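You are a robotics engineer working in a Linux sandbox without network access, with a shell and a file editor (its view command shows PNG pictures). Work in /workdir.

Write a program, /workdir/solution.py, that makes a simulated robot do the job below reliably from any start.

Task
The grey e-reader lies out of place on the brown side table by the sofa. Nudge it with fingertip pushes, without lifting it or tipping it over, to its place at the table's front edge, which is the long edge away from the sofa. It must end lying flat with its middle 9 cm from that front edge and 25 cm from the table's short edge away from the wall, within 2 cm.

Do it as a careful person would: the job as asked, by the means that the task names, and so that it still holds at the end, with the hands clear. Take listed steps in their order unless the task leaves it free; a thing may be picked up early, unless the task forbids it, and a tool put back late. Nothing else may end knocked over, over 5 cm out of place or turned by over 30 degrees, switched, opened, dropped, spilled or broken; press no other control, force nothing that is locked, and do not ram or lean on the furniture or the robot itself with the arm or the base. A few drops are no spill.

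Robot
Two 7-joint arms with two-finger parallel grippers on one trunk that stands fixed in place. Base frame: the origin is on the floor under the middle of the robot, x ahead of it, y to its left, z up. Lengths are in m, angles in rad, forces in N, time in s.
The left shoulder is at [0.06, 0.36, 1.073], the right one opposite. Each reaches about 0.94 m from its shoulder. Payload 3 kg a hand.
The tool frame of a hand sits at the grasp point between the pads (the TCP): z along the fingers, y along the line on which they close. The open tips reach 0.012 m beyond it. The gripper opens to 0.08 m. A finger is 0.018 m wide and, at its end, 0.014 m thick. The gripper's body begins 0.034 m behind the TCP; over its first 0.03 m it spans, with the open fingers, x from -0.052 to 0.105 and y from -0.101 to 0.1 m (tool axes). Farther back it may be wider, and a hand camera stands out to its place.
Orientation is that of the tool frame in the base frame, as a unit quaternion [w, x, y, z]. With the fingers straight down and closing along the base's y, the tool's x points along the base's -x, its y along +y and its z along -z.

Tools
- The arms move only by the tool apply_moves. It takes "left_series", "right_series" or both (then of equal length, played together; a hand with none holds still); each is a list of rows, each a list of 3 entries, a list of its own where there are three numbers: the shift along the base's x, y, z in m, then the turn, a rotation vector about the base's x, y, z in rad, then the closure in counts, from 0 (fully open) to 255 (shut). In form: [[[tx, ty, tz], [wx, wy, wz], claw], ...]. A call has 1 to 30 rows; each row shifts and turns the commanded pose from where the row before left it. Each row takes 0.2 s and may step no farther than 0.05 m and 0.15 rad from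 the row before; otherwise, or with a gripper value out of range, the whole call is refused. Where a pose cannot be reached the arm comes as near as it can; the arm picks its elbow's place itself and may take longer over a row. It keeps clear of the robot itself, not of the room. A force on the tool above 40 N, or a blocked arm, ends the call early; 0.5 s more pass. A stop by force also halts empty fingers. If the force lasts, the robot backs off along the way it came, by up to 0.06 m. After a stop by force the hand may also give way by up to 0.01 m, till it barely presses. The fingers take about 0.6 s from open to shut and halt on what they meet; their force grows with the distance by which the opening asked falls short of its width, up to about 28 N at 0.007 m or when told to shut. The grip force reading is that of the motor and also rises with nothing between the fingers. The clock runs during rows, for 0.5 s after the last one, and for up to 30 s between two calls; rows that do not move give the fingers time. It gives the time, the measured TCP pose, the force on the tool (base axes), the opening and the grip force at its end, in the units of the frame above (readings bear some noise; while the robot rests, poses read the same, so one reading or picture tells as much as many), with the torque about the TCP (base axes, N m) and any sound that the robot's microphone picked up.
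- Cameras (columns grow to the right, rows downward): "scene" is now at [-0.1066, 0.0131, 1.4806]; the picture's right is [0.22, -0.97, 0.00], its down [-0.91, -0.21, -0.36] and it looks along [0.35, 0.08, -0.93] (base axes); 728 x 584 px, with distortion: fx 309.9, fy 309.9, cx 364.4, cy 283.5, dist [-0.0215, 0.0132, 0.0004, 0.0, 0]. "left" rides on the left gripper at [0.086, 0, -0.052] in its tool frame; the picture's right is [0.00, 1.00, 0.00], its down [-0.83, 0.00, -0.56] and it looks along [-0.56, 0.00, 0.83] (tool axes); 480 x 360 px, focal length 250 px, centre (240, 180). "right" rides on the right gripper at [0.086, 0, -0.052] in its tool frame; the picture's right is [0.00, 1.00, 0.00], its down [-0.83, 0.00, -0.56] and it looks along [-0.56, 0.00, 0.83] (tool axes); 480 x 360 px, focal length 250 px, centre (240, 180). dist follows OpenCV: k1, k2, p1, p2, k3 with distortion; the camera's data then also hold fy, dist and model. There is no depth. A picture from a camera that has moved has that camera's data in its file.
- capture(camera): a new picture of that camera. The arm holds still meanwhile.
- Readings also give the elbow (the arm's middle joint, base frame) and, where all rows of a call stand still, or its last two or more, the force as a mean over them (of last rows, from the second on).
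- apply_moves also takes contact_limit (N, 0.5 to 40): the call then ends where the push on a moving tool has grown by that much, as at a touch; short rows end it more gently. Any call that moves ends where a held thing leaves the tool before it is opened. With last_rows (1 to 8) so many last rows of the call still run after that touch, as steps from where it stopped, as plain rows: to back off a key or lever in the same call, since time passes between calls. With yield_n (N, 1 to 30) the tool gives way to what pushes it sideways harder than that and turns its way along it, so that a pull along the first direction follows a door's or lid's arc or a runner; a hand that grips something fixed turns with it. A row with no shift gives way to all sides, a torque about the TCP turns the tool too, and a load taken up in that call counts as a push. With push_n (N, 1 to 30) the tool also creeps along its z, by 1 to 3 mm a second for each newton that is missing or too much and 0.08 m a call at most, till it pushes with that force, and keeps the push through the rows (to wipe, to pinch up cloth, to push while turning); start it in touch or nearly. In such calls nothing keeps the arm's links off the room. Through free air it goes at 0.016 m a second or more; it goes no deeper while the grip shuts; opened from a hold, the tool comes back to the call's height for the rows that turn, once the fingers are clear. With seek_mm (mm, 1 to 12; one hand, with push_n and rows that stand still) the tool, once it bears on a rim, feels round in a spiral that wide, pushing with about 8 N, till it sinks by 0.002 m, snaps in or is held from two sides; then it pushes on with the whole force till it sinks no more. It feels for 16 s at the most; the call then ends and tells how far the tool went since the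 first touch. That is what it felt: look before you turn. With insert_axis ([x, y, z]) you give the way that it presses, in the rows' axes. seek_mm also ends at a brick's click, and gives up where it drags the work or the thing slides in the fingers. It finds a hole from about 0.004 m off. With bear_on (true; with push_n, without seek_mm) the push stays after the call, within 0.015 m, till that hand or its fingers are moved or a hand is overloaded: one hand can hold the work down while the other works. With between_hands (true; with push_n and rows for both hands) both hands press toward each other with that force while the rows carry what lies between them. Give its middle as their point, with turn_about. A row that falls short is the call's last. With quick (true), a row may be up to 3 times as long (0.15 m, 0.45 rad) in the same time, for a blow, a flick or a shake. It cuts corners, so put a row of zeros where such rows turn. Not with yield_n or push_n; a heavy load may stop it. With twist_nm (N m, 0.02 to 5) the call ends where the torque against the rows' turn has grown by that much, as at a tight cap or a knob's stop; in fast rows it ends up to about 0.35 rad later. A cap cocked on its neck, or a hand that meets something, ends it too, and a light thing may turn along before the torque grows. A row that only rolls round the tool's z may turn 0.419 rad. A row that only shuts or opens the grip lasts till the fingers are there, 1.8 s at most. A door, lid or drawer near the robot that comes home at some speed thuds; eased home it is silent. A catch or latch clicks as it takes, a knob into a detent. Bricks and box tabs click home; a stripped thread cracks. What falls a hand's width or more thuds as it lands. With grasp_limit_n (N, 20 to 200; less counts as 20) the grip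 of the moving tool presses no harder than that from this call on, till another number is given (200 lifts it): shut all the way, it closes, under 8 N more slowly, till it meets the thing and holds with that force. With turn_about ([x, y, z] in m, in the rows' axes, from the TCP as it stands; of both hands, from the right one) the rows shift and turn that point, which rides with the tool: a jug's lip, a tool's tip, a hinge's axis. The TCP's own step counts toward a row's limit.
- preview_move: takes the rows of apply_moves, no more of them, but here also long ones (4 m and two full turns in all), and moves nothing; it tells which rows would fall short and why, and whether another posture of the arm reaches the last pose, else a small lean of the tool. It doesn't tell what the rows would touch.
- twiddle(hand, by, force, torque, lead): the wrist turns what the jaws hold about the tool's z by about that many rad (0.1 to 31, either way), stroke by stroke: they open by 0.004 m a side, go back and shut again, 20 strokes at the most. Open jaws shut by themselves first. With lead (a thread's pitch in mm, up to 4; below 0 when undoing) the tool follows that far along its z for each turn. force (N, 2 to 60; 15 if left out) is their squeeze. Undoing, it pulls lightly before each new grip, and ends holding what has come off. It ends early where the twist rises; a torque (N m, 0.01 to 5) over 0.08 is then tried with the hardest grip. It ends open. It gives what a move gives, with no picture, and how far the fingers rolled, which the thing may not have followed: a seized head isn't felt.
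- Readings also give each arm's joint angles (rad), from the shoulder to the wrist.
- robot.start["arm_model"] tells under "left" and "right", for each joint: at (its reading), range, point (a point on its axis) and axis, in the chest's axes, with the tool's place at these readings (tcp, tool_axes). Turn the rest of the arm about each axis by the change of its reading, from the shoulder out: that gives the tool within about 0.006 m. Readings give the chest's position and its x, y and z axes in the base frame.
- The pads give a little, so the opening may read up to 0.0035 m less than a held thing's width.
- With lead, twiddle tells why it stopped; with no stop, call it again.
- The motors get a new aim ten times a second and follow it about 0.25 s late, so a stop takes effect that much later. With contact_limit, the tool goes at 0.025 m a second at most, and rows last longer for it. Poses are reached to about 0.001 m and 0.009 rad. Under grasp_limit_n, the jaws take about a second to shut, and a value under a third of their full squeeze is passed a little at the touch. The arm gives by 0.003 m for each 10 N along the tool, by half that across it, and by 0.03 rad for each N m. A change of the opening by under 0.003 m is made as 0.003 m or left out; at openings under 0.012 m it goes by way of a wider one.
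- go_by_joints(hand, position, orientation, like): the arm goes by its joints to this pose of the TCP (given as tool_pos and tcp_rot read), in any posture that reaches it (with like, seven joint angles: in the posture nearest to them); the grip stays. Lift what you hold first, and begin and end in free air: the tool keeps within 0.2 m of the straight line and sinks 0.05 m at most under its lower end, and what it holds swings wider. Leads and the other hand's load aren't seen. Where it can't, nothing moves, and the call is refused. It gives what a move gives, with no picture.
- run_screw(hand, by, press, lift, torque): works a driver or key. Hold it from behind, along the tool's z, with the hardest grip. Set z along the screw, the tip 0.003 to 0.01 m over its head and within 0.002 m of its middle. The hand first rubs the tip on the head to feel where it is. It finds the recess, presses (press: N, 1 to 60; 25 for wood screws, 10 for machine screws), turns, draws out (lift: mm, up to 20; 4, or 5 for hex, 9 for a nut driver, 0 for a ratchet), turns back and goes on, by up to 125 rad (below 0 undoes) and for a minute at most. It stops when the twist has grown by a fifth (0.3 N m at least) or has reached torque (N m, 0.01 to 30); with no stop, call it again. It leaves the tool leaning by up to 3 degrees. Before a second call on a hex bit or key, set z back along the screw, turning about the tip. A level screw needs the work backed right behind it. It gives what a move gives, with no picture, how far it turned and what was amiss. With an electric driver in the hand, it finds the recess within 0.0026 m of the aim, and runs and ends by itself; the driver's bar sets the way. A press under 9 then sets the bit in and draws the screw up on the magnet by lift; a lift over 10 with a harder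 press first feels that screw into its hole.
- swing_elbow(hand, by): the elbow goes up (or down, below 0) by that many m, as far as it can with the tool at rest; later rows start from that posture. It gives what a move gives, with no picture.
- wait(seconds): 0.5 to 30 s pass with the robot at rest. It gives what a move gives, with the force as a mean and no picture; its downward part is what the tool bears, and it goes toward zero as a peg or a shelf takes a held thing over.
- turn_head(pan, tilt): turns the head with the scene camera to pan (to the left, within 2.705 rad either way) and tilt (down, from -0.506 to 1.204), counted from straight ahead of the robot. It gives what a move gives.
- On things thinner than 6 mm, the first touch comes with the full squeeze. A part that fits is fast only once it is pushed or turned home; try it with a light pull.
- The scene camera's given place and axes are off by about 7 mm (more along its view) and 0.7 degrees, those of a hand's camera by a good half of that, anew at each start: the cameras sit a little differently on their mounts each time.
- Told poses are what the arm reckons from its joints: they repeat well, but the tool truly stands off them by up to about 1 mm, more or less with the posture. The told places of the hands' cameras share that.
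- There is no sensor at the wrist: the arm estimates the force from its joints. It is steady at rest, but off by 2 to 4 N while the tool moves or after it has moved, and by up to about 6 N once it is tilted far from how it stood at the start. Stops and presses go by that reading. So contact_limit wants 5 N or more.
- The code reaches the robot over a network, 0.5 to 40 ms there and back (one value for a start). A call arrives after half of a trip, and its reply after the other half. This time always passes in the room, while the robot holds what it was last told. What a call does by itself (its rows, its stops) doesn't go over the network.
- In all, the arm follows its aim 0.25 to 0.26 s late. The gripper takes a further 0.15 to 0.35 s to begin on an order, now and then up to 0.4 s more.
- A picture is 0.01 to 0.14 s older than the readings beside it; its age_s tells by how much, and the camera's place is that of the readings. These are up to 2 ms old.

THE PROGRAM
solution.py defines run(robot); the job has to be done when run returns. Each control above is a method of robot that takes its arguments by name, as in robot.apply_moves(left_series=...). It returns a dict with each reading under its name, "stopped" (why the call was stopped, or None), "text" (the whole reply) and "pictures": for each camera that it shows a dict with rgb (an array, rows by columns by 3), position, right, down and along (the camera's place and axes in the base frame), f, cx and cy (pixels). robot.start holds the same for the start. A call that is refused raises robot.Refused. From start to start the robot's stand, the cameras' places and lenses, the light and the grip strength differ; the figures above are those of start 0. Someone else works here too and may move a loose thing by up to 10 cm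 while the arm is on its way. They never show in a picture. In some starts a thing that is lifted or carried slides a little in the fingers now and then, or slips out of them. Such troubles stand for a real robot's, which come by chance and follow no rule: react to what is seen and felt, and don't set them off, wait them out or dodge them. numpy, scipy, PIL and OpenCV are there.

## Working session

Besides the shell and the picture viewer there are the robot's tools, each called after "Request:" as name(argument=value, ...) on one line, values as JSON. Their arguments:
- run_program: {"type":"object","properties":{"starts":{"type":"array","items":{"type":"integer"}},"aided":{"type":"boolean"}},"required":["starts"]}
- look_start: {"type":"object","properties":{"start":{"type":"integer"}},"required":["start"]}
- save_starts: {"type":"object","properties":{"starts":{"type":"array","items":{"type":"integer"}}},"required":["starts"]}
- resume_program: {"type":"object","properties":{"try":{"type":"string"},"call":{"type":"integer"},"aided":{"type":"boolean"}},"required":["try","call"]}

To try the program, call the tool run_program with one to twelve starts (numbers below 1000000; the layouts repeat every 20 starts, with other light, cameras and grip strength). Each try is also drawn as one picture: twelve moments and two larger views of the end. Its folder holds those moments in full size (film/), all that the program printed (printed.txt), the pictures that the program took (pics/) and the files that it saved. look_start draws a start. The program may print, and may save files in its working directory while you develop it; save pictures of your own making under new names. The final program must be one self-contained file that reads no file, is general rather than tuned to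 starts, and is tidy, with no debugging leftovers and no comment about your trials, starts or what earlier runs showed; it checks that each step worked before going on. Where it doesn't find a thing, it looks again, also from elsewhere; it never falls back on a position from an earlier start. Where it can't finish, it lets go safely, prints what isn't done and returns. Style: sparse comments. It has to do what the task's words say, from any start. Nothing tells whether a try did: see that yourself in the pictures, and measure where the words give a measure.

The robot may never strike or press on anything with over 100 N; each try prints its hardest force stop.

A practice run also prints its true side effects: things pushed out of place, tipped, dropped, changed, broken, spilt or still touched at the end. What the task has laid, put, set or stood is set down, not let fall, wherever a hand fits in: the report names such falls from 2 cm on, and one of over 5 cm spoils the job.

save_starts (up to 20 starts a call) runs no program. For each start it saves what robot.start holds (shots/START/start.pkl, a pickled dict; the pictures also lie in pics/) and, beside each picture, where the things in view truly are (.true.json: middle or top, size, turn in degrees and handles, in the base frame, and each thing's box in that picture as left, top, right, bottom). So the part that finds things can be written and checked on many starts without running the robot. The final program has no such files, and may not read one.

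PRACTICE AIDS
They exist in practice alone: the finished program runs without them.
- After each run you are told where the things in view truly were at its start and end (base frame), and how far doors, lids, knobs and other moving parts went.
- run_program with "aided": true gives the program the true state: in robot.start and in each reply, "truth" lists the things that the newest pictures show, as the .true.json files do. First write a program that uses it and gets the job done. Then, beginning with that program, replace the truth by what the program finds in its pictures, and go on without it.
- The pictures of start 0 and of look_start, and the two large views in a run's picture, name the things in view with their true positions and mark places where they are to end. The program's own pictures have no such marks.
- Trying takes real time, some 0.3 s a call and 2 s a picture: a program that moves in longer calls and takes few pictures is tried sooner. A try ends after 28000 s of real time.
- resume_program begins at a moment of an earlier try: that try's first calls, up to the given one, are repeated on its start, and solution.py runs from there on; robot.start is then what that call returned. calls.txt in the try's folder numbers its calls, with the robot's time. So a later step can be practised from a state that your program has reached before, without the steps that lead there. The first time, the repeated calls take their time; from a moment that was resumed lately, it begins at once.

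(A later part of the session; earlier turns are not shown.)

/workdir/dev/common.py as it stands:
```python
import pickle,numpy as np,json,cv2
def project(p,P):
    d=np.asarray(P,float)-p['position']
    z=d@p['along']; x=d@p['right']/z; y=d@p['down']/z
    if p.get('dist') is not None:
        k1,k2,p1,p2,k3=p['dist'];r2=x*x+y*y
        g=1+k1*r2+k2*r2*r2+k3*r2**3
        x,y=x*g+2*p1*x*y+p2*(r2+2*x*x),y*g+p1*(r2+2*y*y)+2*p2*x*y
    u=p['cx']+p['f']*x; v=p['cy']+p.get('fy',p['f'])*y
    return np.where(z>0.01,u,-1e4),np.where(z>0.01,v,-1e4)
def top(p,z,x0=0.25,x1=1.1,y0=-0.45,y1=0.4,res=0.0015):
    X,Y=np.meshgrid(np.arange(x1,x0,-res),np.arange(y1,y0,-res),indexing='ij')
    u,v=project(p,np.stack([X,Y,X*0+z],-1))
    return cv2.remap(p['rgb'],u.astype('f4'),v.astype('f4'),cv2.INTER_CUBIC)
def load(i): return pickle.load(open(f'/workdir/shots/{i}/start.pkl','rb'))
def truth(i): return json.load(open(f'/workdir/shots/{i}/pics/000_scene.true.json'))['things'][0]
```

View /workdir/dev/t.png

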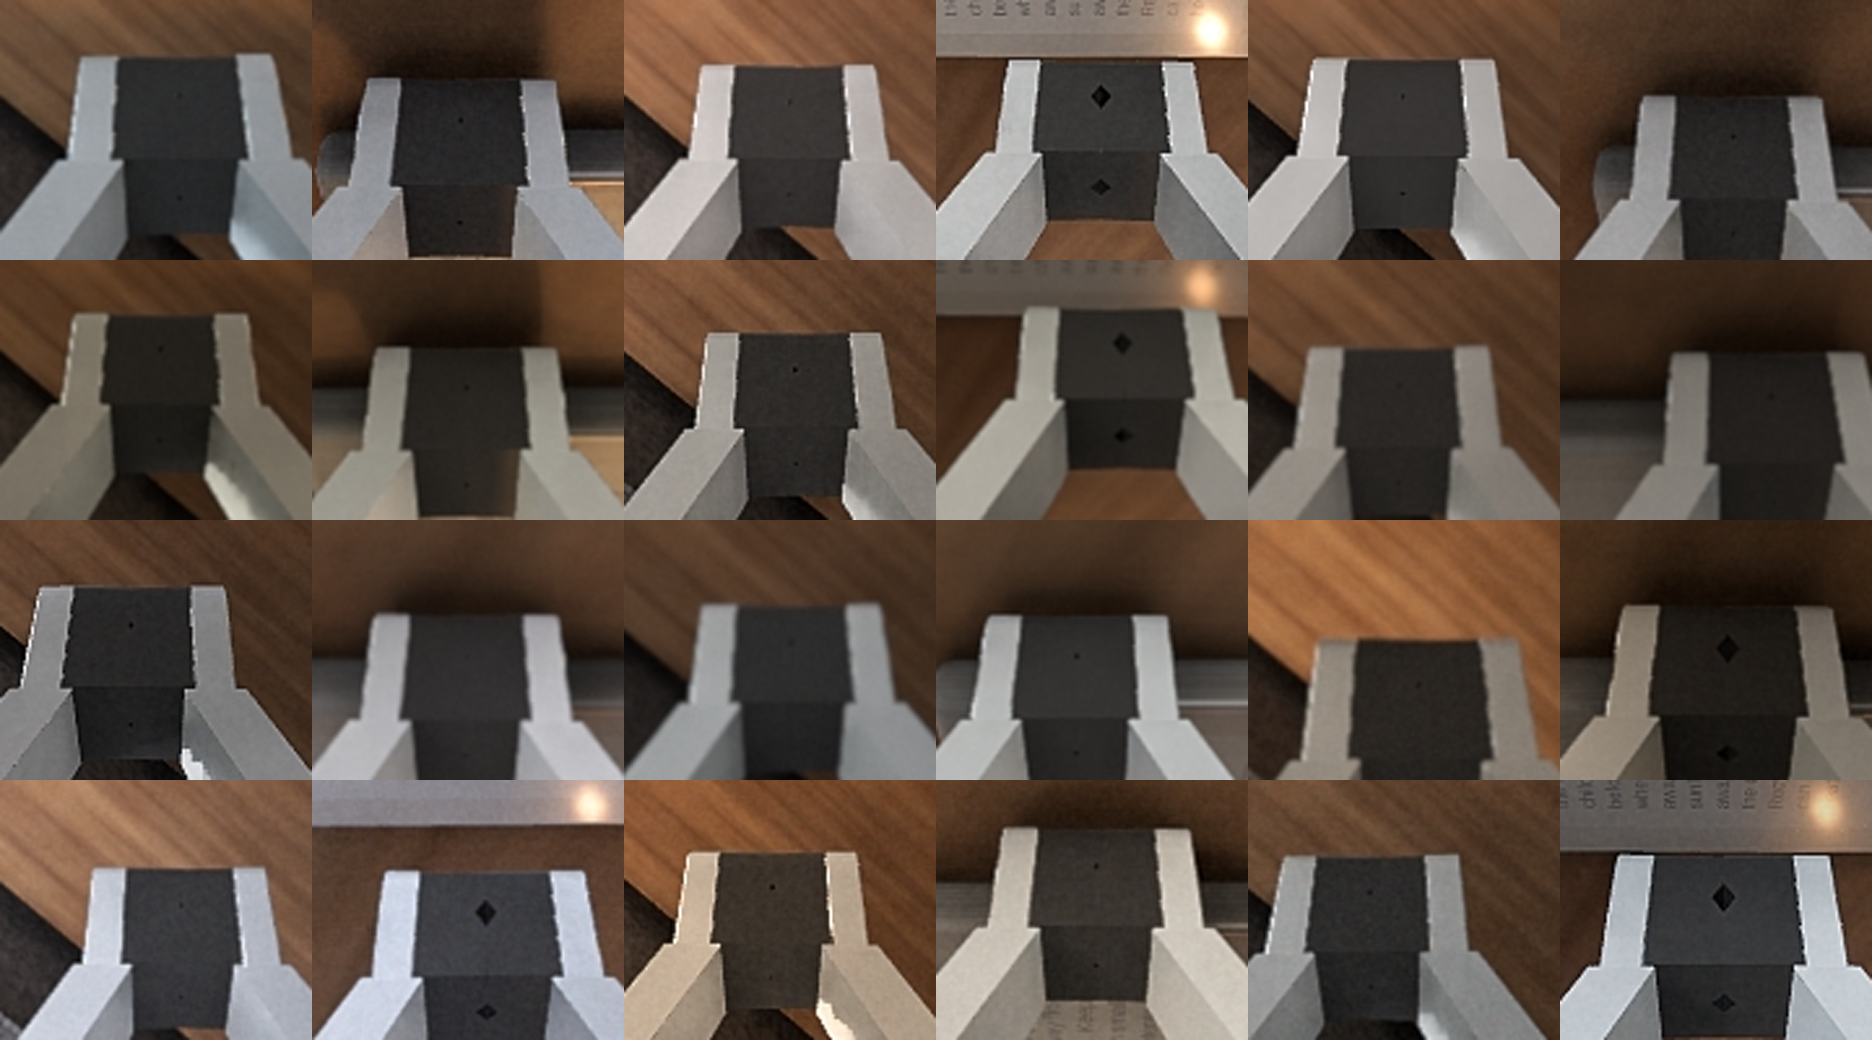

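```bash
cd /workdir/dev; cat > vision.py <<'E'
from collections import namedtuple

import cv2
import numpy as np
from scipy.optimize import least_squares

READER_HALF = np.array([0.0625, 0.05])
READER_THICK = 0.009
TIP_LENGTH = 0.012
TIP_HALF = np.array([0.009, 0.014])

# A level rectangle: middle (x, y), direction of its first axis, half sizes, height of its top.
Box = namedtuple("Box", "middle angle half z")


def axes(angle):
    c, s = np.cos(angle), np.sin(angle)
    return np.array([[c, s], [-s, c]])


def at_height(xy, z):
    xy = np.asarray(xy, float)
    return np.concatenate([xy, np.broadcast_to(z, xy.shape[:-1])[..., None]], axis=-1)


class View:
    """A picture with its camera; hidden pixels are NaN in the colour maps."""

    def __init__(self, picture):
        self.position = np.array(picture["position"], float)
        self.axes = np.array([picture[k] for k in ("right", "down", "along")], float)
        self.focal = np.array([picture["f"], picture.get("fy", picture["f"])])
        self.centre = np.array([picture["cx"], picture["cy"]]) - 0.5
        self.dist = picture.get("dist")
        logs = np.log(cv2.GaussianBlur(picture["rgb"].astype(np.float32), (0, 0), 0.7) + 8)
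        self.blue = logs[..., 2]
        self.brown = logs[..., 0] - logs[..., 2]
        self.grey = logs[..., 2] - 0.75 * logs[..., 0]

    def pixels(self, points):
        local = (points - self.position) @ self.axes.T
        xy = local[..., :2] / np.maximum(local[..., 2:], 1e-3)
        if self.dist is not None:
            k1, k2, p1, p2, k3 = self.dist
            x, y = xy[..., 0], xy[..., 1]
            r2 = x * x + y * y
            gain = 1 + r2 * (k1 + r2 * (k2 + r2 * k3))
            xy = np.stack([x * gain + 2 * p1 * x * y + p2 * (r2 + 2 * x * x),
                           y * gain + 2 * p2 * x * y + p1 * (r2 + 2 * y * y)], axis=-1)
        return np.clip(self.centre + self.focal * xy, -1e4, 1e4)

    def sample(self, image, xy, z):
        where = self.pixels(at_height(xy, z)).astype(np.float32)
        return cv2.remap(image, where, None, cv2.INTER_LINEAR, borderValue=np.nan)

    def rescale(self, xy, z, new_z):
        """Where the sight lines through xy at height z meet the height new_z."""
        eye = self.position
        ratio = np.asarray((eye[2] - new_z) / (eye[2] - z))
        return eye[:2] + (xy - eye[:2]) * ratio[..., None]

    def find_fingertips(self):
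        """Pixel and half width (px) of the shut fingertips' end: two light strips round dark pads."""
        top, left = int(self.centre[1]) + 30, int(self.centre[0]) - 90
        area = np.ascontiguousarray(self.blue[top:top + 110, left:left + 180])
        rows, columns = np.mgrid[-8:28, -48:49].astype(np.float32)
        best = (0.0, None, None)
        for half in np.arange(28, 45, 0.25):
            across = np.abs(columns) / (1 + 0.0031 * rows)
            strips = np.clip(0.5 + np.minimum(np.minimum(half - across, across - 0.62 * half), rows) / 2, 0, 1)
            match = cv2.matchTemplate(area, strips.astype(np.float32), cv2.TM_CCOEFF_NORMED)
            _, score, _, (u, v) = cv2.minMaxLoc(match)
            if score > best[0]:
                best = (score, np.array([left + u + 48, top + v + 8]), half)
        return best

    def hide_fingers(self, pixel, half):
        outline = np.array([[-1.2, -0.15], [1.2, -0.15], [1.45, 0.85], [4.5, 4.5], [-4.5, 4.5], [-1.45, 0.85]])
        hidden = np.zeros(self.blue.shape, np.uint8)
        cv2.fillPoly(hidden, [np.round(pixel + half * outline).astype(np.int32)], 1)
        self.brown[hidden > 0] = self.grey[hidden > 0] = np.nan


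def square_grid(middle, angle, span, cell):
    ticks = np.arange(-span, span + cell / 2, cell)
    return middle + np.stack(np.meshgrid(ticks, ticks, indexing="ij"), axis=-1) @ axes(angle)


def edge_points(view, image, box, depth, search):
    """Points on each side of the box where the image falls off outward, with side number and height."""
    offsets = np.linspace(-search, search, 41)
    points, sides, heights = [], [], []
    for side in range(4):
        normal, along = axes(box.angle + side * np.pi / 2)
        foot = box.middle + normal * box.half[side % 2]
        z = box.z - depth * ((view.position[:2] - foot) @ normal > 0)
        line = foot + np.linspace(-0.88, 0.88, 24)[:, None] * along * box.half[1 - side % 2]
        profiles = view.sample(image, line[:, None] + offsets[:, None] * normal, z)
        span = int(np.clip(round(0.004 / (offsets[1] - offsets[0])), 2, 6))
        fall = cv2.blur(np.nan_to_num(profiles[:, :-2 * span] - profiles[:, 2 * span:]), (span | 1, 1))
        peak = fall.argmax(axis=1)
        found = (fall.max(axis=1) > 0.15) & (peak > 0) & (peak < fall.shape[1] - 1)
        points += list((line + offsets[peak + span][:, None] * normal)[found])
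        sides += [side] * found.sum()
        heights += [z] * found.sum()
    return np.reshape(points, (-1, 2)), np.array(sides, int), np.array(heights)


def fit_box(view, image, box, depth, searches, free):
    """Fit the box's outline; free is "half", "z" or None. Gives the box and the share found of each side."""
    support = np.zeros(4)
    for search in searches:
        points, sides, heights = edge_points(view, image, box, depth, search)
        if len(points) < 12:
            return box, np.zeros(4)

        def changed(x):
            return Box(box.middle + x[:2], box.angle + x[2], box.half + x[3:5] * (free == "half"),
                       box.z + x[5] * (free == "z"))

        def misfit(x):
            new = changed(x)
            turn = new.angle + sides * np.pi / 2
            rel = view.rescale(points, heights, heights + new.z - box.z) - new.middle
            off = rel[:, 0] * np.cos(turn) + rel[:, 1] * np.sin(turn) - new.half[sides % 2]
            return np.concatenate([off, 0.01 * x])

        fit = least_squares(misfit, np.zeros(6), loss="cauchy", f_scale=search / 8)
        box = changed(fit.x)
        support = np.bincount(sides[np.abs(fit.fun[:-6]) < 0.003], minlength=4) / 24
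    return box, support


def search_reader(view, middle, span, heights, cell=0.004):
    """Best match of a grey rectangle of the e-reader's size with brown all round it."""
    best, box = 0.0, None
    for z in heights:
        for angle in np.radians(np.arange(0, 180, 6)):
            grid = square_grid(middle, angle, span, cell)
            grey = view.sample(view.grey, grid, z)
            seen = np.isfinite(grey).astype(np.float32)
            grey = np.nan_to_num(grey)
            contrasts = []
            for axis in (0, 1):
                size = [2, 2]
                size[axis] = int(1.8 * READER_HALF[1 - axis] / cell) | 1
                size[1 - axis] = 1
                share = cv2.blur(seen, size, borderType=cv2.BORDER_CONSTANT)
                band = np.where(share > 0.5, cv2.blur(grey, size) / np.maximum(share, 0.5), np.nan)
                inner, outer = (round((READER_HALF[axis] + d) / cell) for d in (-0.008, 0.008))
                contrasts += [np.roll(band, s * inner, axis) - np.roll(band, s * outer, axis) for s in (-1, 1)]
            score = np.nan_to_num(np.min(contrasts, axis=0))
            if score.max() > best:
                best = score.max()
                box = Box(grid.reshape(-1, 2)[score.argmax()], angle, READER_HALF, z)
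    return box, best


def find_table(view, reader, z, cell=0.003):
    grid = square_grid(reader.middle, 0.0, 0.7, cell)
    brown = view.sample(view.brown, grid, z)
    distance = np.linalg.norm(grid - reader.middle, axis=-1)
    wood = np.nanpercentile(brown[(distance > 0.08) & (distance < 0.11)], 75)
    mask = (brown > wood - 0.25).astype(np.uint8)
    mask = cv2.morphologyEx(mask, cv2.MORPH_OPEN, np.ones((7, 7), np.uint8))
    _, labels = cv2.connectedComponents(mask)
    near = labels[(distance < 0.11) & (mask > 0)]
    if not len(near):
        return None
    middle, size, degrees = cv2.minAreaRect(grid[labels == np.bincount(near).argmax()].astype(np.float32))
    rough = Box(np.array(middle), np.radians(degrees), np.array(size) / 2, z)
    return rough, fit_box(view, -(-view.brown), rough, 0.0, (0.04, 0.015, 0.01), "half")
E
cat > t1.py <<'E'
from common import *
import vision as V, time, glob
from scipy.spatial.transform import Rotation as Rot
np.set_printoptions(precision=4,suppress=True,linewidth=200)
for i in range(1,13):
    c0,log=pickle.load(open(f'../runs/004_start{i}/log.pkl','rb'))
    for tag,cam,pic,(tc,ty),pose in log:
        if cam=='scene': continue
        v=V.View(pic); sc,px,half=v.find_fingertips(); v.hide_fingers(px,half)
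        q=pose[1];R=Rot.from_quat([q[1],q[2],q[3],q[0]])
        ray=np.append((px-v.centre)/v.focal,1)@v.axes*(v.focal[0]*0.014/half)
        tip=R.inv().apply(v.position+ray-pose[0])
        out=f'{i} {tag} {cam} sc {sc:.2f} {px} {half} tip {tip*1000}'
        if tag!='contact':
            b,s=V.search_reader(v,np.array(tc[:2])+0.03,0.3,[0.559])
        else: b,s=V.Box(np.array(tc[:2]),np.radians(ty+90),V.READER_HALF,0.559),0
        b,sup=V.fit_box(v,v.grey,b,0.009,(0.015,0.008,0.008),'z' if tag!='contact' else None)
        print(out,f'score {s:.2f}',(np.append(b.middle,b.z)-[tc[0],tc[1],0.559])*1000,round((np.degrees(b.angle)-ty)%180-90,1),sup.round(2))
E
python3 t1.py
```

```text
1 survey left sc 0.96 [248 251] 37.75 tip [12.7056  2.612  10.293 ] score 0.59 [-6.1198  1.3156  6.0054] 0.4 [1. 1. 1. 1.]
1 survey right sc 0.94 [236 260] 37.25 tip [ 8.0491 -0.6585  8.1714] score 0.61 [-0.8528 -0.6108  4.3195] -0.2 [1. 1. 1. 1.]
1 hover right sc 0.95 [237 260] 37.0 tip [ 6.9255 -1.5726  8.8091] score 0.54 [1.2292 0.7858 2.4379] -0.2 [1. 1. 1. 1.]
1 contact right sc 0.87 [237 260] 37.0 tip [ 7.1448 -1.2969  8.7342] score 0.00 [-1.4384  7.2097  0.    ] -0.6 [0.   0.   0.54 0.67]
1 hover right sc 0.96 [237 260] 37.0 tip [ 7.1302 -1.6173  8.7879] score 0.58 [ 1.0065 -0.7302  1.8634] -0.6 [1. 1. 1. 1.]
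1 survey right sc 0.97 [236 260] 37.25 tip [ 8.1223 -0.4539  8.0006] score 0.61 [-1.819   0.0154  4.0265] -0.3 [1. 1. 1. 1.]
2 survey left sc 0.95 [243 254] 34.0 tip [ 2.5988  1.0128 16.3359] score 0.60 [ 2.7971  1.1609 -4.1885] -0.2 [1. 1. 1. 1.]
2 survey right sc 0.92 [243 253] 33.75 tip [ 2.9331  2.8894 16.6456] score 0.61 [ 3.6769  3.8304 -6.0603] -0.2 [1. 1. 1. 1.]
2 hover right sc 0.99 [243 253] 33.5 tip [ 1.3907  1.85   17.0664] score 0.58 [ 0.541   7.9372 -6.3993] -0.4 [1. 1. 1. 1.]
2 hover right sc 0.99 [243 253] 33.5 tip [ 1.2406  1.5398 16.4647] score 0.59 [ 0.8057  6.9914 -6.0838] 0.2 [1. 1. 1. 1.]
2 contact right sc 0.83 [243 260] 37.75 tip [8.399  2.1053 7.3401] score 0.00 [2.7524 3.736  0.    ] 0.3 [0. 0. 1. 1.]
2 hover right sc 0.95 [243 253] 36.75 tip [ 8.4977  1.7059 10.8072] score 0.61 [-0.1902  6.2416 -6.5905] 0.1 [1. 1. 1. 1.]
2 survey right sc 0.92 [243 253] 37.0 tip [10.1477  2.3955  9.923 ] score 0.61 [ 4.9547  1.7613 -9.5194] -0.0 [1. 1. 1. 1.]
3 survey left sc 0.97 [239 252] 35.5 tip [ 7.6227 -0.2355 14.2197] score 0.61 [-0.628   1.2077 -1.6303] -0.3 [1. 1. 1. 1.]
3 survey right sc 0.92 [246 267] 35.0 tip [ 0.2957  2.635  10.5362] score 0.60 [6.8583 3.6775 1.9489] -0.1 [1. 1. 1. 1.]
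3 hover right sc 0.96 [246 267] 35.0 tip [ 0.9551  1.154  10.7779] score 0.53 [0.689  5.838  0.3992] -0.0 [1. 1. 1. 1.]
3 contact right sc 0.89 [246 267] 35.0 tip [ 0.7339  1.2372 10.6592] score 0.00 [0. 0. 0.] 0.0 [0. 0. 0. 0.]
3 hover right sc 0.97 [246 267] 35.0 tip [ 1.297   1.6637 10.5601] score 0.57 [0.076  6.4963 0.363 ] -0.4 [1. 1. 1. 1.]
3 survey right sc 0.97 [246 267] 35.0 tip [0.122  2.2606 9.9271] score 0.60 [6.1689 3.7342 2.5929] -0.4 [1. 1. 1. 1.]
4 survey left sc 0.95 [241 250] 34.0 tip [ 4.7962  1.1589 17.4228] score 0.65 [-2.1058  4.2233 -5.1225] -0.3 [1. 1. 1. 1.]
4 survey right sc 0.93 [239 263] 35.5 tip [ 3.8674 -0.9417 10.2619] score 0.64 [ 4.2075 -1.8395  4.5505] -0.2 [1. 1. 1. 1.]
4 hover right sc 0.93 [239 263] 35.25 tip [ 3.7082 -1.0821 11.2939] score 0.60 [ 2.8078  3.5978 -0.0683] -0.2 [1. 1. 1. 1.]
4 hover right sc 0.92 [239 263] 35.25 tip [ 3.6351 -1.1028 11.129 ] score 0.58 [ 3.1698  3.6489 -0.044 ] -0.3 [1. 1. 1. 1.]
4 contact right sc 0.86 [239 264] 35.5 tip [ 4.0805 -1.0683 10.4194] score 0.00 [3.0061 5.6198 0.    ] -0.2 [0.   0.   0.62 0.62]
4 hover right sc 0.93 [239 263] 35.25 tip [ 3.6094 -1.2197 11.1657] score 0.59 [3.2705 2.8714 0.2746] -0.2 [1. 1. 1. 1.]
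4 survey right sc 0.95 [239 263] 35.5 tip [ 3.5852 -1.1259 10.4043] score 0.66 [ 5.3072 -2.0962  2.9649] -0.1 [1. 1. 1. 1.]
5 survey left sc 0.94 [245 257] 34.25 tip [ 3.2147  2.519  15.4471] score 0.61 [ 2.3246  4.2636 -4.9149] 0.3 [1. 1. 1. 1.]
5 survey right sc 0.95 [251 248] 34.5 tip [ 5.9668  3.996  15.5805] score 0.60 [-2.8799  4.0614 -0.0694] 0.1 [1. 1. 1. 1.]
5 hover right sc 0.95 [251 248] 34.25 tip [ 6.252   3.2512 16.5091] score 0.61 [-3.5037  1.8462 -5.8202] 0.1 [1. 1. 1. 1.]
5 hover right sc 0.95 [251 248] 34.25 tip [ 6.2392  3.8045 16.5038] score 0.61 [-3.7629  1.9071 -5.8493] -0.1 [1. 1. 1. 1.]
5 contact right sc 0.81 [251 252] 38.25 tip [13.711   3.1999  8.52  ] score 0.00 [-0.5041 -0.1673  0.    ] -0.1 [0. 0. 1. 1.]
5 hover right sc 0.95 [251 248] 37.75 tip [13.9387  3.3105  9.9604] score 0.61 [-3.8043  1.7056 -5.851 ] -0.2 [1. 1. 1. 1.]
5 survey right sc 0.95 [251 247] 37.75 tip [13.1451  3.4935 10.0381] score 0.61 [-0.3561  4.3908 -6.1555] -0.1 [1. 1. 1. 1.]
6 survey left sc 0.92 [237 263] 35.0 tip [ 2.6408 -0.7645 12.3902] score 0.61 [3.3853 1.1461 2.7918] 0.2 [1. 1. 1. 1.]
6 survey right sc 0.93 [260 265] 37.5 tip [6.9889 7.1284 6.7107] score 0.61 [ 1.5582  8.6155 10.8077] 0.5 [1. 1. 1. 1.]
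6 hover right sc 0.96 [260 265] 37.5 tip [8.3635 7.1076 7.0401] score 0.59 [-6.3006  2.2695  4.4819] 0.5 [1. 1. 1. 1.]
6 hover right sc 0.95 [260 265] 37.5 tip [8.2617 7.0337 6.783 ] score 0.55 [-6.4442  1.1038  5.0542] 0.5 [1. 1. 1. 1.]
6 contact right sc 0.88 [260 265] 37.5 tip [8.1518 6.9541 6.831 ] score 0.00 [-0.5177  9.032   0.    ] 0.6 [0.46 0.   0.   0.58]
6 hover right sc 0.94 [260 265] 37.5 tip [8.2093 6.7886 6.903 ] score 0.59 [-6.7462  1.3563  5.3072] 0.9 [1. 1. 1. 1.]
6 survey right sc 0.95 [260 265] 37.5 tip [7.3257 6.8354 6.5652] score 0.60 [1.3081 7.3763 9.6086] 0.7 [1. 1. 1. 1.]
7 survey left sc 0.93 [230 255] 36.5 tip [ 8.8637 -3.6099 11.572 ] score 0.61 [-0.4746 -3.7994 -0.4702] 0.0 [1. 1. 1. 1.]
7 survey right sc 0.94 [239 266] 36.0 tip [ 3.0649 -0.9084  8.7903] score 0.61 [ 2.3386 -2.7147  8.3452] -0.3 [1. 1. 1. 1.]
7 hover right sc 0.91 [239 266] 35.75 tip [ 4.0481 -1.1343  9.656 ] score 0.58 [2.4785 1.0257 1.3551] -0.4 [1. 1. 1. 1.]
7 contact right sc 0.90 [239 266] 35.75 tip [ 3.8218 -1.3113  9.6936] score 0.00 [2.8769 7.0949 0.    ] -0.1 [0.33 0.   0.58 0.62]
7 hover right sc 0.91 [239 266] 35.75 tip [ 3.8885 -1.0504  9.6766] score 0.58 [2.5882 0.9183 1.3303] -0.1 [1. 1. 1. 1.]
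7 survey right sc 0.96 [238 266] 36.0 tip [ 3.3634 -1.1991  8.6953] score 0.62 [ 1.4246 -3.2022  7.9777] 0.2 [1. 1. 1. 1.]
8 survey left sc 0.95 [244 262] 34.75 tip [ 2.7472  1.1356 13.4917] score 0.61 [6.9153 1.3463 7.1781] 0.1 [1. 1. 1. 1.]
8 survey right sc 0.91 [233 266] 35.0 tip [ 0.602  -2.1129 10.5642] score 0.61 [ 5.1317 -0.5776  3.3354] 0.4 [1. 1. 1. 1.]
8 hover right sc 0.94 [234 266] 35.0 tip [ 0.9563 -3.2743 10.9113] score 0.60 [ 4.274   3.865  -0.5239] 0.3 [1. 1. 1. 1.]
8 contact right sc 0.87 [234 266] 35.0 tip [ 0.8248 -3.2295 10.9625] score 0.00 [4.2764 7.7132 0.    ] -0.2 [0.   0.   0.58 0.67]
8 hover right sc 0.95 [234 266] 35.0 tip [ 0.9309 -3.478  10.7013] score 0.60 [ 4.2603  3.9494 -0.0115] -0.1 [1. 1. 1. 1.]
8 survey right sc 0.97 [233 266] 35.25 tip [ 1.2164 -2.4792  9.7237] score 0.61 [ 4.5651 -1.4011  3.6132] -0.0 [1. 1. 1. 1.]
9 survey left sc 0.83 [245 277] 39.75 tip [7.9283 2.0172 1.6195] score 0.57 [ 1.5345 -0.1921 13.5297] -0.1 [1. 1. 1. 1.]
9 survey right sc 0.82 [244 263] 38.25 tip [10.4532  1.7797  6.5218] score 0.65 [-1.4062  3.1489  7.4882] -0.3 [1. 1. 1. 1.]
9 hover right sc 0.97 [244 263] 38.0 tip [9.6064 2.4523 6.8978] score 0.60 [-4.2901 -0.4733  3.9601] -0.3 [1. 1. 1. 1.]
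9 hover right sc 0.97 [244 263] 38.0 tip [9.4407 2.6251 6.6568] score 0.58 [-3.9096 -0.1136  3.1252] 0.1 [1. 1. 1. 1.]
9 contact right sc 0.91 [244 263] 41.5 tip [15.6498  2.2722  1.6927] score 0.00 [2.5399 6.0552 0.    ] -0.6 [0.33 0.   0.   0.54]
9 hover right sc 0.94 [244 263] 41.75 tip [16.2038  2.2914  1.2872] score 0.20 [-3.3897  0.6825  2.6522] -0.3 [0.29 1.   1.   0.79]
9 survey right sc 0.83 [244 264] 42.5 tip [18.0883  1.719   0.6292] score 0.27 [-1.1449  3.6678  6.6915] -0.1 [0.42 1.   1.   0.83]
10 survey left sc 0.93 [249 263] 33.75 tip [-0.9721  3.8058 14.5233] score 0.59 [ 5.9308  3.2691 -3.229 ] -0.4 [1. 1. 1. 1.]
10 survey right sc 0.92 [246 265] 36.25 tip [5.6131 3.7627 9.2703] score 0.60 [3.3411 3.7727 4.9433] 0.1 [1. 1. 1. 1.]
10 hover right sc 0.98 [246 264] 36.0 tip [3.6975 3.4176 9.2617] score 0.54 [-0.0779  5.1015  1.6114] -0.0 [1. 1. 1. 1.]
10 hover right sc 0.98 [246 264] 36.0 tip [3.8286 2.5749 9.6866] score 0.56 [1.0754 4.7253 1.3555] -0.1 [1. 1. 1. 1.]
10 contact right sc 0.95 [246 264] 39.25 tip [10.6715  3.3393  4.3757] score 0.00 [-0.5564  4.4916  0.    ] -0.1 [1. 1. 1. 1.]
10 hover right sc 0.97 [246 264] 39.5 tip [11.1462  3.1996  4.1144] score 0.60 [-0.1334  3.7665  1.7068] -0.3 [1. 1. 1. 1.]
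10 survey right sc 0.91 [246 265] 40.0 tip [13.6054  3.3029  2.9351] score 0.60 [6.3905 3.1672 0.8349] -0.3 [1. 1. 1. 1.]
11 survey left sc 0.93 [236 257] 33.0 tip [-1.0438 -1.8708 17.2021] score 0.62 [ 6.5504 -1.6289 -8.0951] -0.2 [1. 1. 1. 1.]
11 survey right sc 0.95 [241 248] 36.75 tip [11.811   1.5179 11.4933] score 0.65 [-3.6466  3.3493  3.1846] -0.2 [1. 1. 1. 1.]
11 hover right sc 0.92 [241 248] 36.5 tip [10.      0.9385 12.0622] score 0.64 [-3.1619 -1.926  -1.6921] -0.0 [1. 1. 1. 1.]
11 contact right sc 0.89 [241 248] 36.5 tip [10.031   1.011  12.1994] score 0.00 [-1.2978 -1.1976  0.    ] -0.8 [0.08 0.   0.71 0.58]
11 hover right sc 0.94 [241 248] 36.5 tip [10.0637  0.7981 12.094 ] score 0.65 [-2.9953 -1.636  -1.8856] -0.4 [1. 1. 1. 1.]
11 survey right sc 0.97 [241 248] 36.75 tip [11.4219  1.3926 11.9784] score 0.64 [-4.6274  3.2744  3.3849] -0.6 [1. 1. 1. 1.]
12 survey left sc 0.92 [226 258] 34.25 tip [ 2.8276 -6.0926 14.7531] score 0.59 [ 3.8046 -8.0018 -1.5644] 0.4 [1. 1. 1. 1.]
12 survey right sc 0.95 [242 258] 38.25 tip [10.5131  1.0413  7.0862] score 0.61 [-5.9805  1.9583  6.3741] 0.1 [1. 1. 1. 1.]
12 hover right sc 0.95 [242 259] 38.25 tip [11.0603 -0.3496  7.3882] score 0.58 [-2.3236 -4.0084  2.2325] -0.1 [1. 1. 1. 1.]
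12 hover right sc 0.94 [242 259] 38.25 tip [11.0871 -0.1359  7.1928] score 0.60 [-1.6474 -3.3168  2.2103] -0.4 [1. 1. 1. 1.]
12 contact right sc 0.84 [242 259] 41.75 tip [17.2037  0.0463  2.0771] score 0.00 [-2.6614 -1.3045  0.    ] -0.2 [0.   0.33 1.   1.  ]
12 hover right sc 0.92 [242 258] 41.75 tip [17.684   0.1414  2.1193] score 0.64 [-1.9297 -4.3864  2.9152] -0.2 [1. 1. 1. 1.]
12 survey right sc 0.94 [242 258] 42.0 tip [17.2344  0.2358  1.5439] score 0.60 [-3.041   0.3189  1.3609] -0.1 [1. 1. 1. 1.]
```

```bash
cd /workdir/dev; cat > t2.py <<'E'
from common import *
import vision as V, time, glob
from scipy.spatial.transform import Rotation as Rot
np.set_printoptions(precision=1,suppress=True,linewidth=200)
E={}
for i in range(1,13):
    c0,log=pickle.load(open(f'../runs/004_start{i}/log.pkl','rb'))
    cal={}
    for tag,cam,pic,(tc,ty),pose in log:
        if cam=='scene': continue
        v=V.View(pic)
        q=pose[1];R=Rot.from_quat([q[1],q[2],q[3],q[0]])
        if cam not in cal:
            sc,px,half=v.find_fingertips()
            ray=np.append((px-v.centre)/v.focal,1)@v.axes*(v.focal[0]*0.014/half)
            tip=R.inv().apply(v.position+ray-pose[0])
            cal[cam]=(np.array([0.0075,0,0.0105])-tip,px,half)
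        v.position+=R.apply(cal[cam][0]); v.hide_fingers(*cal[cam][1:])
        if tag!='contact':
            b,s=V.search_reader(v,np.array(tc[:2])+0.03,0.3,[0.559])
        else: b,s=V.Box(np.array(tc[:2]),np.radians(ty+90),V.READER_HALF,0.559),0
        b,sup=V.fit_box(v,v.grey,b,0.009,(0.015,0.008,0.008),'z')
        e=(np.append(b.middle,b.z)-[tc[0],tc[1],0.559])*1000
        E.setdefault(tag,[]).append(e)
        if tag=='contact': print(i,tag,e,sup)
        if tag=='survey':
            rough,(t,sup)=V.find_table(v,b,b.z-0.009)
            A=V.axes(t.angle); k=np.argmax(t.half)
            a,bb=A[k],A[1-k]; a=a*np.sign(a@t.middle); bb=bb*np.sign(bb@t.middle)
            O=t.middle-a*t.half[k]-bb*t.half[1-k]; g=O+0.25*a+0.09*bb
            ge=(g-c0[:2]-[0.041,0.154])*1000
            E.setdefault('goal',[]).append(ge);E.setdefault('rel',[]).append(ge-e[:2])
            print(i,cam,'reader',e,'goal',ge,'size',np.sort(t.half)*2000,'rough',np.sort(rough.half)*2000,round(np.degrees(np.arctan2(a[1],a[0])),1),sup)
for k,e in E.items(): print(k,np.mean(e,0),np.std(e,0),np.abs(e).max(0))
for i in range(20):
    s=load(i);t=truth(i);v=V.View(s['pictures']['scene']);t0=time.time()
    res=[]
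    for z in np.arange(0.35,0.85,0.1):
        res.append(V.search_reader(v,np.array([0.6,0.0]),0.55,[z],0.005))
    b,sc=max(res,key=lambda r:r[1])
    b,sup=V.fit_box(v,v.grey,b,0.009,(0.015,0.01,0.01),'z')
    print(i,[round(r[1],2) for r in res],(np.append(b.middle,b.z)-t['centre'])*1000,sup,round(time.time()-t0,1))
E
python3 t2.py
```

```text
1 left reader [-1.3 -1.3  4.1] goal [-1.  -2.1] size [373.7 536.9] rough [370.8 538.8] 45.4 [0.7 0.9 1.  0.4]
1 right reader [-1.1  0.   2. ] goal [-0.7 -0.6] size [376.2 541.2] rough [371.8 541.5] 44.7 [0.8 1.  1.  0.3]
1 contact [  68.7 -110.7   56.3] [0. 0. 0. 0.]
1 right reader [-2.1  0.7  1.8] goal [-2.4 -0. ] size [375.6 540. ] rough [369.3 536.9] 44.9 [0.7 1.  1.  0.4]
2 left reader [0.2 0.2 2.8] goal [ 0.6 -0.6] size [376.4 542.2] rough [377.6 540.9] 44.8 [0.7 1.  0.7 0.4]
2 right reader [1.5 1.  1.3] goal [1.9 0.6] size [377.1 544.2] rough [375.5 545.2] 44.7 [0.8 1.  0.9 0.3]
2 contact [ 1.5  0.9 -0.3] [1.  0.5 1.  1. ]
2 right reader [ 2.7 -1.1 -2.1] goal [0.9 0.3] size [380.  548.1] rough [379.7 549.4] 44.7 [0.6 1.  0.8 0.4]
3 left reader [0.7 1.4 1.9] goal [1.1 1.3] size [377.2 545. ] rough [377.6 545.2] 44.7 [0.7 1.  1.  0.4]
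3 right reader [0.1 1.  4.3] goal [1.2 1. ] size [375.2 541.8] rough [377.6 543.1] 45.0 [0.8 0.9 0.8 0.3]
3 contact [  66.3 -112.8   55.4] [0. 0. 0. 0.]
3 right reader [-0.6  1.   5.2] goal [0.7 1. ] size [374.5 540.5] rough [375.5 538.8] 45.0 [0.6 1.  0.8 0.5]
4 left reader [-2.3  3.   2.3] goal [-0.7  2.4] size [374.8 540.6] rough [375.5 540.9] 44.7 [0.7 0.9 0.8 0.4]
4 right reader [ 0.7 -0.9  5.6] goal [ 3.2 -2. ] size [374.  538.4] rough [373.4 539.5] 45.0 [0.8 0.9 0.7 0.3]
4 contact [ 47.3 -85.6  45.1] [0. 0. 0. 0.]
4 right reader [ 1.8 -1.2  4. ] goal [ 2.3 -1.2] size [375.8 540. ] rough [375.7 539.7] 45.0 [0.6 0.9 0.6 0.4]
5 left reader [-0.1  1.7  1.2] goal [-2.5  1.9] size [378.5 547. ] rough [379.7 547.3] 45.3 [0.7 0.9 1.  0.4]
5 right reader [-2.6  0.1  5.2] goal [-0.4 -0.3] size [373.8 536.4] rough [371.6 542. ] 45.0 [0.7 1.  0.7 0.4]
5 contact [ 0.1 -0.5 -1.2] [1.  0.5 1.  1. ]
5 right reader [-0.1  0.4 -0.8] goal [-1.9  0.4] size [378.3 543.5] rough [381.8 543.1] 45.1 [0.6 1.  0.6 0.4]
6 left reader [-0.6  1.9  6.3] goal [1.7 1. ] size [372.8 537.7] rough [377.6 536.7] 45.3 [0.8 0.9 0.6 0.4]
6 right reader [-0.2  1.4  7.5] goal [2.3 1. ] size [371.7 536.7] rough [375.5 536.7] 45.6 [0.7 1.  0.7 0.4]
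6 contact [0.2 0.3 1.1] [0.4 0.  0.5 0.6]
6 right reader [-0.5  0.3  6.2] goal [2.3 0.8] size [373.2 537.8] rough [376.5 540.2] 45.6 [0.6 1.  0.6 0.5]
7 left reader [ 1.2 -0.2  0.1] goal [ 0.2 -0.4] size [377.5 544. ] rough [377.6 543.1] 45.0 [0.8 1.  1.  0.3]
7 right reader [-2.4 -1.8  8.3] goal [ 1.9 -2.9] size [371.  531.8] rough [370.5 535.8] 44.7 [0.8 1.  0.8 0.3]
7 contact [ 1.3  0.9 -0.4] [0.4 0.  0.6 0.6]
7 right reader [-3.3 -2.3  7.8] goal [ 0.2 -2. ] size [371.9 532.3] rough [373.4 530.3] 44.7 [0.7 0.9 0.8 0.4]
8 left reader [ 3.5  0.2 11.6] goal [ 8.  -0.3] size [371.5 536.2] rough [371.7 538.8] 45.4 [0.7 1.  0.6 0.4]
8 right reader [-1.4  1.6  5.7] goal [-0.3  1.5] size [373.5 539.6] rough [371.4 541.9] 45.4 [0.9 1.  0.8 0.3]
8 contact [ 45.8 -83.4  42.9] [0. 0. 0. 0.]
8 right reader [-1.9  0.8  6.1] goal [-0.5  1.4] size [373.3 538.4] rough [375.5 536.7] 45.4 [0.7 1.  0.9 0.4]
9 left reader [-1.1 -2.2  5. ] goal [ 1.8 -2.9] size [374.5 536. ] rough [373.4 543.2] 45.0 [0.8 0.9 0.6 0.4]
9 right reader [-0.   1.3  2.9] goal [1.9 1.2] size [375.3 543.5] rough [375.5 547.3] 44.9 [0.8 1.  0.7 0.3]
9 contact [ 0.4  3.9 -0.2] [0.3 0.  0.3 0.6]
9 right reader [0.3 1.9 1.9] goal [0.8 1.4] size [376.5 543.6] rough [379.7 547.3] 44.9 [0.6 0.8 0.6 0.4]
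10 left reader [-0.7 -0.5  3.4] goal [ 0.5 -1.3] size [375.1 539.8] rough [375.5 540.9] 44.6 [0.7 1.  0.8 0.5]
10 right reader [1.2 0.  4.4] goal [ 2.2 -0.3] size [373.8 538.6] rough [371.9 541.5] 45.2 [0.8 1.  0.7 0.3]
10 contact [ 2.   0.7 -0. ] [1. 1. 1. 1.]
10 right reader [ 4.2 -0.6  0.4] goal [1.4 0.3] size [378.3 544.4] rough [377.6 543.1] 45.2 [0.6 1.  0.7 0.5]
11 left reader [0.8 0.3 1.3] goal [-0. -0.] size [379.  546.2] rough [379.7 549.4] 44.8 [0.7 1.  0.9 0.4]
11 right reader [0.7 1.8 2.6] goal [1.8 1.6] size [375.2 542.7] rough [374.8 548.5] 44.9 [0.8 0.9 0.8 0.3]
11 contact [1.2 3.1 0.6] [0.1 0.  0.7 0.6]
11 right reader [-0.3  1.7  3. ] goal [1.6 1.7] size [374.3 541.6] rough [377.6 543.1] 44.9 [0.6 1.  0.7 0.4]
12 left reader [ 0.8 -1.9  4. ] goal [ 0.5 -2.6] size [376.3 539.7] rough [376.  543.3] 45.3 [0.8 1.  1.  0.3]
12 right reader [-4.3  1.   2.2] goal [-5.   0.8] size [376.2 540.5] rough [375.5 540.9] 45.0 [0.8 1.  1.  0.3]
12 contact [ 0.9 -0.6  0.1] [1.  0.5 1.  1. ]
12 right reader [-1.4 -0.7 -2.8] goal [-6.1  0.2] size [380.5 546.9] rough [381.8 545.2] 45.1 [0.6 1.  1.  0.4]
survey [-0.2  0.3  3.5] [1.8 1.3 2.9] [ 4.3  3.  11.6]
goal [0.5 0.1] [2.3 1.4] [8.  2.9]
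rel [ 0.7 -0.2] [1.9 0.6] [4.7 1.3]
hover [ 0.5 -0.  -0.2] [1.2 1.7 0.7] [4.  3.  1.5]
contact [ 19.7 -32.   16.6] [27.1 47.5 23.8] [ 68.7 112.8  56.3]
0 [np.float32(0.17), np.float32(0.26), np.float32(0.58), np.float32(0.48), np.float32(0.16)] [9.  5.9 9.2] [1. 1. 1. 1.] 1.2
1 [np.float32(0.18), np.float32(0.25), np.float32(0.54), np.float32(0.48), np.float32(0.16)] [  0.  -10.2  -1.4] [1. 1. 1. 1.] 1.1
2 [np.float32(0.14), np.float32(0.22), np.float32(0.48), np.float32(0.43), np.float32(0.17)] [24.3 -1.1 11.6] [1. 1. 1. 1.] 0.9
3 [np.float32(0.14), np.float32(0.22), np.float32(0.46), np.float32(0.49), np.float32(0.16)] [ 5.5  2.1 13.1] [1. 1. 1. 1.] 1.0
4 [np.float32(0.16), np.float32(0.26), np.float32(0.56), np.float32(0.47), np.float32(0.14)] [15.1  4.9  3.3] [1. 1. 1. 1.] 1.1
5 [np.float32(0.18), np.float32(0.22), np.float32(0.42), np.float32(0.41), np.float32(0.15)] [-7.8 -7.2 15. ] [1. 1. 1. 1.] 1.1
6 [np.float32(0.18), np.float32(0.4), np.float32(0.62), np.float32(0.32), np.float32(0.12)] [ 14.9  -0.4 -29.8] [1. 1. 1. 1.] 1.1
7 [np.float32(0.18), np.float32(0.29), np.float32(0.62), np.float32(0.43), np.float32(0.12)] [  6.4   8.  -17.5] [1. 1. 1. 1.] 1.2
8 [np.float32(0.17), np.float32(0.28), np.float32(0.54), np.float32(0.41), np.float32(0.13)] [  8.3  -2.8 -11.4] [1. 1. 1. 1.] 1.1
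9 [np.float32(0.43), np.float32(0.28), np.float32(0.54), np.float32(0.39), np.float32(0.14)] [  9.8  -2.4 -18. ] [1. 1. 1. 1.] 1.2
10 [np.float32(0.17), np.float32(0.27), np.float32(0.57), np.float32(0.38), np.float32(0.13)] [  1.1 -11.4 -15.9] [1. 1. 1. 1.] 1.2
11 [np.float32(0.18), np.float32(0.3), np.float32(0.56), np.float32(0.38), np.float32(0.13)] [16.8 -0.9 -8.4] [1. 1. 1. 1.] 1.2
12 [np.float32(0.29), np.float32(0.24), np.float32(0.53), np.float32(0.45), np.float32(0.14)] [ 8.  -3.3 -2.5] [1. 1. 1. 1.] 1.2
13 [np.float32(0.35), np.float32(0.24), np.float32(0.54), np.float32(0.47), np.float32(0.14)] [10.9  0.4 -2.3] [1. 1. 1. 1.] 1.2
14 [np.float32(0.19), np.float32(0.26), np.float32(0.51), np.float32(0.4), np.float32(0.12)] [ 0.2 -8.  -5.6] [1. 1. 1. 1.] 1.1
15 [np.float32(0.14), np.float32(0.31), np.float32(0.54), np.float32(0.5), np.float32(0.14)] [ 14.4 -11.7   7.7] [1. 1. 1. 1.] 1.2
16 [np.float32(0.21), np.float32(0.24), np.float32(0.48), np.float32(0.44), np.float32(0.14)] [ -5.7 -16.1   3.9] [1. 1. 1. 1.] 1.1
17 [np.float32(0.26), np.float32(0.25), np.float32(0.53), np.float32(0.54), np.float32(0.15)] [5.5 0.9 6.7] [1. 1. 1. 1.] 1.0
18 [np.float32(0.34), np.float32(0.31), np.float32(0.62), np.float32(0.4), np.float32(0.19)] [ 20.3  -2.1 -27. ] [1.  0.1 1.  1. ] 0.9
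19 [np.float32(0.15), np.float32(0.25), np.float32(0.46), np.float32(0.4), np.float32(0.12)] [ 4.8  5.5 -4.5] [1.  1.  0.9 1. ] 1.0
```

```bash
cd /workdir; cat > solution.py <<'E'
import pickle
import numpy as np
from scipy.spatial.transform import Rotation as Rot

DOWN = Rot.from_matrix(np.diag([-1.0, 1.0, -1.0]))
SH = {'left': np.array([0.06, 0.36]), 'right': np.array([0.06, -0.36])}

def run(robot):
    st = {'r': robot.start}
    log = []
    def pose(h):
        q = st['r'][h + '_tcp_rot']
        return np.array(st['r'][h + '_tool_pos']), Rot.from_quat([q[1], q[2], q[3], q[0]])
    def reader():
        t = [t for t in robot.capture(camera='scene')['truth'] if t['name'] == 'e-reader'][0]
        return np.array(t['centre'][:2]), t['yaw'], t['tilt']
    def rot(h, p, yaw, lean):
        r = np.array(p[:2]) - SH[h]; r /= np.linalg.norm(r)
        return Rot.from_rotvec(np.radians(lean) * np.array([r[1], -r[0], 0])) * Rot.from_euler('z', np.radians(yaw)) * DOWN
    def rows(h, p, R, step, claw):
        p0, R0 = pose(h)
        d = np.array(p) - p0
        w = (R * R0.inv()).as_rotvec()
        n = min(30, int(max(1, np.ceil(np.linalg.norm(d) / step), np.ceil(np.linalg.norm(w) / 0.12))))
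        return {h + '_series': [[list(d / n), list(w / n), claw]] * n}
    def move(h, p, R, step=0.04, claw=255, tag=None, **kw):
        st['r'] = r = robot.apply_moves(**rows(h, p, R, step, claw), **kw)
        err = np.linalg.norm(np.array(r[h + '_tool_pos']) - p)
        if (err > 0.003 or r['stopped'] or tag):
            print(tag, h, 'err', np.round((np.array(r[h + '_tool_pos']) - p) * 1000, 1), round((pose(h)[1] * R.inv()).magnitude(), 3), r[h + '_contact_force'], r[h + '_finger_gap'], r[h + '_joint angles'][3], (r['stopped'] or '')[:120])
    move('left', [0.42, 0.38, 0.92], DOWN)
    move('right', [0.45, -0.38, 0.92], DOWN)
    for yaw in (-20, 70):
        for lean in (0, 5, 10, 15):
            ok = None
            for r in np.arange(0.71, 0.80, 0.01):
                p = np.append(SH['right'] + r * np.array([0.88, 0.475]), 0.566)
                if 'every row' in robot.preview_move(**rows('right', p, rot('right', p, yaw, lean), 0.05, 255))['text']: ok = r
                else: break
            print('yaw', yaw, 'lean', lean, 'reach', ok)
    def push(h, normal, dev, length, turn=0, lean=0, gap=0.0):
        claw = int(255 * (1 - gap / 0.08))
        for k in range(3):
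            c, ty, _ = reader()
            side = np.round((normal - ty) / 90); ang = ty + 90 * side
            n = np.array([np.cos(np.radians(ang)), np.sin(np.radians(ang))]); t = np.array([-n[1], n[0]])
            depth = 0.05 if side % 2 == 0 else 0.0625
            d = n * np.cos(np.radians(dev)) + t * np.sin(np.radians(dev))
            fd = 0.009 if turn % 180 == 0 else 0.014
            con = c - (depth + fd) * n - (0 if gap else depth * np.tan(np.radians(dev)) * t)
            s = con - 0.012 * n; e = con + length * d
            R = rot(h, s, (ang + turn + 110) % 360 - 110, lean)
            M = R.as_matrix()
            z = 0.55 + 0.003 + abs(M[2, 0]) * 0.009 + abs(M[2, 1]) * 0.014
            tcp = lambda xy, up=0: np.append(xy, z + up) - 0.012 * M[:, 2]
            move(h, tcp(s, 0.15), R, claw=claw)
            move(h, tcp(s, 0.03), R, claw=claw)
            move(h, tcp(s, 0.02), R, claw=claw, step=0.002)
            if np.linalg.norm(reader()[0] - c) < 0.003: break
            move(h, tcp(s, 0.15), R, claw=claw)
        move(h, tcp(s), R, 0.003, claw, contact_limit=8)
        log.append(('low', h, robot.capture(camera=h)['pictures'][h], (list(c) + [0.554], ty), (st['r'][h + '_tool_pos'], st['r'][h + '_tcp_rot'])))
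        move(h, tcp(con), R, 0.005, claw, tag='con')
        move(h, tcp(e), R, 0.005, claw, tag='end', contact_limit=12)
        move(h, tcp(e - 0.012 * n), R, 0.005, claw)
        move(h, tcp(e - 0.012 * n, 0.15), R, claw=claw)
        c2, ty2, tilt = reader()
        print('PUSH', h, normal, dev, length, 'turn', turn, 'lean', lean, 'gap', gap, 'r', np.round([np.linalg.norm(q - SH[h]) for q in (s, e)], 3), '-> err n,t', np.round([(c2 - c - length * d) @ v * 1000 for v in (n, t)], 1), 'turned', ty2 - ty, tilt, c2)
    push('right', 70, 20, 0.06, turn=-90)
    push('right', 250, 0, 0.06, turn=90, lean=10)
    push('right', 70, -20, 0.06, turn=0, lean=10)
    push('right', 160, 0, 0.05, turn=180, lean=10)
    push('right', 70, 35, 0.05, gap=0.06)
    pickle.dump(log, open('log.pkl', 'wb'))
E
```

```text
(no output)
```

Request:
run_program(starts=[3], aided=true)

```text
start 3: the program ran to its end; ended at 76 s after 114 calls; force stops 0; side effects: none; picture: runs/006_start3/film.png
truly, at the start (base frame, m): e-reader middle [0.615, -0.049, 0.554], turned -110.0 degrees
truly, at the end (base frame, m): e-reader middle [0.576, 0.065, 0.554], turned -110.0 degrees
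yaw -20 lean 0 reach 0.74
yaw -20 lean 5 reach 0.75
yaw -20 lean 10 reach 0.76
yaw -20 lean 15 reach 0.77
yaw 70 lean 0 reach 0.74
yaw 70 lean 5 reach 0.75
yaw 70 lean 10 reach 0.76
yaw 70 lean 15 reach 0.77
con right err [-0.3 -0.   0.6] 0.004 [-0.2, 0.6, -1.3] 0.0 1.667 
end right err [-0.2  0.1  0.2] 0.006 [0.4, 0.0, -0.4] 0.0 1.539 
PUSH right 70 20 0.06 turn -90 lean 0 gap 0.0 r [0.594 0.629] -> err n,t [-1.1 -5.7] turned 0.0 0 [0.62  0.008]
con right err [ 0.1 -0.2  0.3] 0.004 [0.2, 0.5, 0.5] 0.0 1.164 
end right err [-0.1  0.1  0.2] 0.007 [0.7, 2.3, 0.3] 0.0 1.461 
PUSH right 250 0 0.06 turn 90 lean 10 gap 0.0 r [0.732 0.673] -> err n,t [0.1 1.6] turned 0.0 0 [ 0.601 -0.049]
con right err [-1.2 -0.2  0.1] 0.008 [0.7, -0.4, 1.7] 0.0 1.869 
end right err [ 1.1  0.5 -0.2] 0.004 [-1.1, -0.6, -0.3] 0.0 1.651 
PUSH right 70 -20 0.06 turn 0 lean 10 gap 0.0 r [0.559 0.624] -> err n,t [ 0.9 18. ] turned 0.0 0 [0.623 0.004]
con right err [0.3 0.3 0.1] 0.004 [0.3, -0.1, -0.4] 0.0 1.208 
end right err [-0.5 -0.7 -0.4] 0.003 [1.6, 0.2, 0.6] 0.0 1.405 
PUSH right 160 0 0.05 turn 180 lean 10 gap 0.0 r [0.724 0.684] -> err n,t [0.9 0.4] turned 0.0 0 [0.575 0.021]
con right err [-0.3 -0.6  0.4] 0.007 [1.0, -0.2, 1.4] 0.0608 1.684 
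end right err [ 0.4  0.6 -0.2] 0.002 [-1.4, -0.3, 0.2] 0.0608 1.607 
PUSH right 70 35 0.05 turn 0 lean 0 gap 0.06 r [0.583 0.61 ] -> err n,t [  0.7 -14.6] turned 0.0 0 [0.576 0.065]
```

```bash
cd /workdir; python3 - <<'E'
s=open('solution.py').read()
a=s.index("    for yaw in (-20, 70):"); b=s.index("    def push(")
s=s[:a]+s[b:]
s=s.replace("lean=0, gap=0.0):","lean=0, gap=0.0, step=0.005, up=0.003):").replace("z = 0.55 + 0.003 +","z = 0.55 + up +")
s=s.replace("move(h, tcp(con), R, 0.005, claw, tag='con')","move(h, tcp(con), R, 0.005, claw)")
s=s.replace("move(h, tcp(e), R, 0.005, claw, tag='end', contact_limit=12)","move(h, tcp(e), R, step, claw)")
s=s.replace("        log.append(('low'","        0 and log.append(('low'")
s=s.replace("'gap', gap, 'r', np.round([np.linalg.norm(q - SH[h]) for q in (s, e)], 3),","'gap', gap, step, up,")
a=s.index("    push('right', 70, 20, 0.06, turn=-90)"); b=s.index("    pickle.dump")
s=s[:a]+'''    def both(dev, **kw):
        push('right', 70, dev, 0.07, **kw)
        kw['turn'] = kw.get('turn', 0) + 180
        push('right', 250, dev, 0.07, **kw)
    both(25)
    both(25, step=0.012)
    both(25, step=0.025)
    both(-25, step=0.012)
    both(25, lean=10)
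    both(25, lean=10, step=0.015)
    both(25, gap=0.06)
    both(25, gap=0.06, step=0.015)
    both(25, turn=-90)
    both(25, turn=-90, step=0.015)
    both(25, turn=-90, lean=10, step=0.015)
'''+s[b:]
open('solution.py','w').write(s)
E
```

```text
(no output)
```

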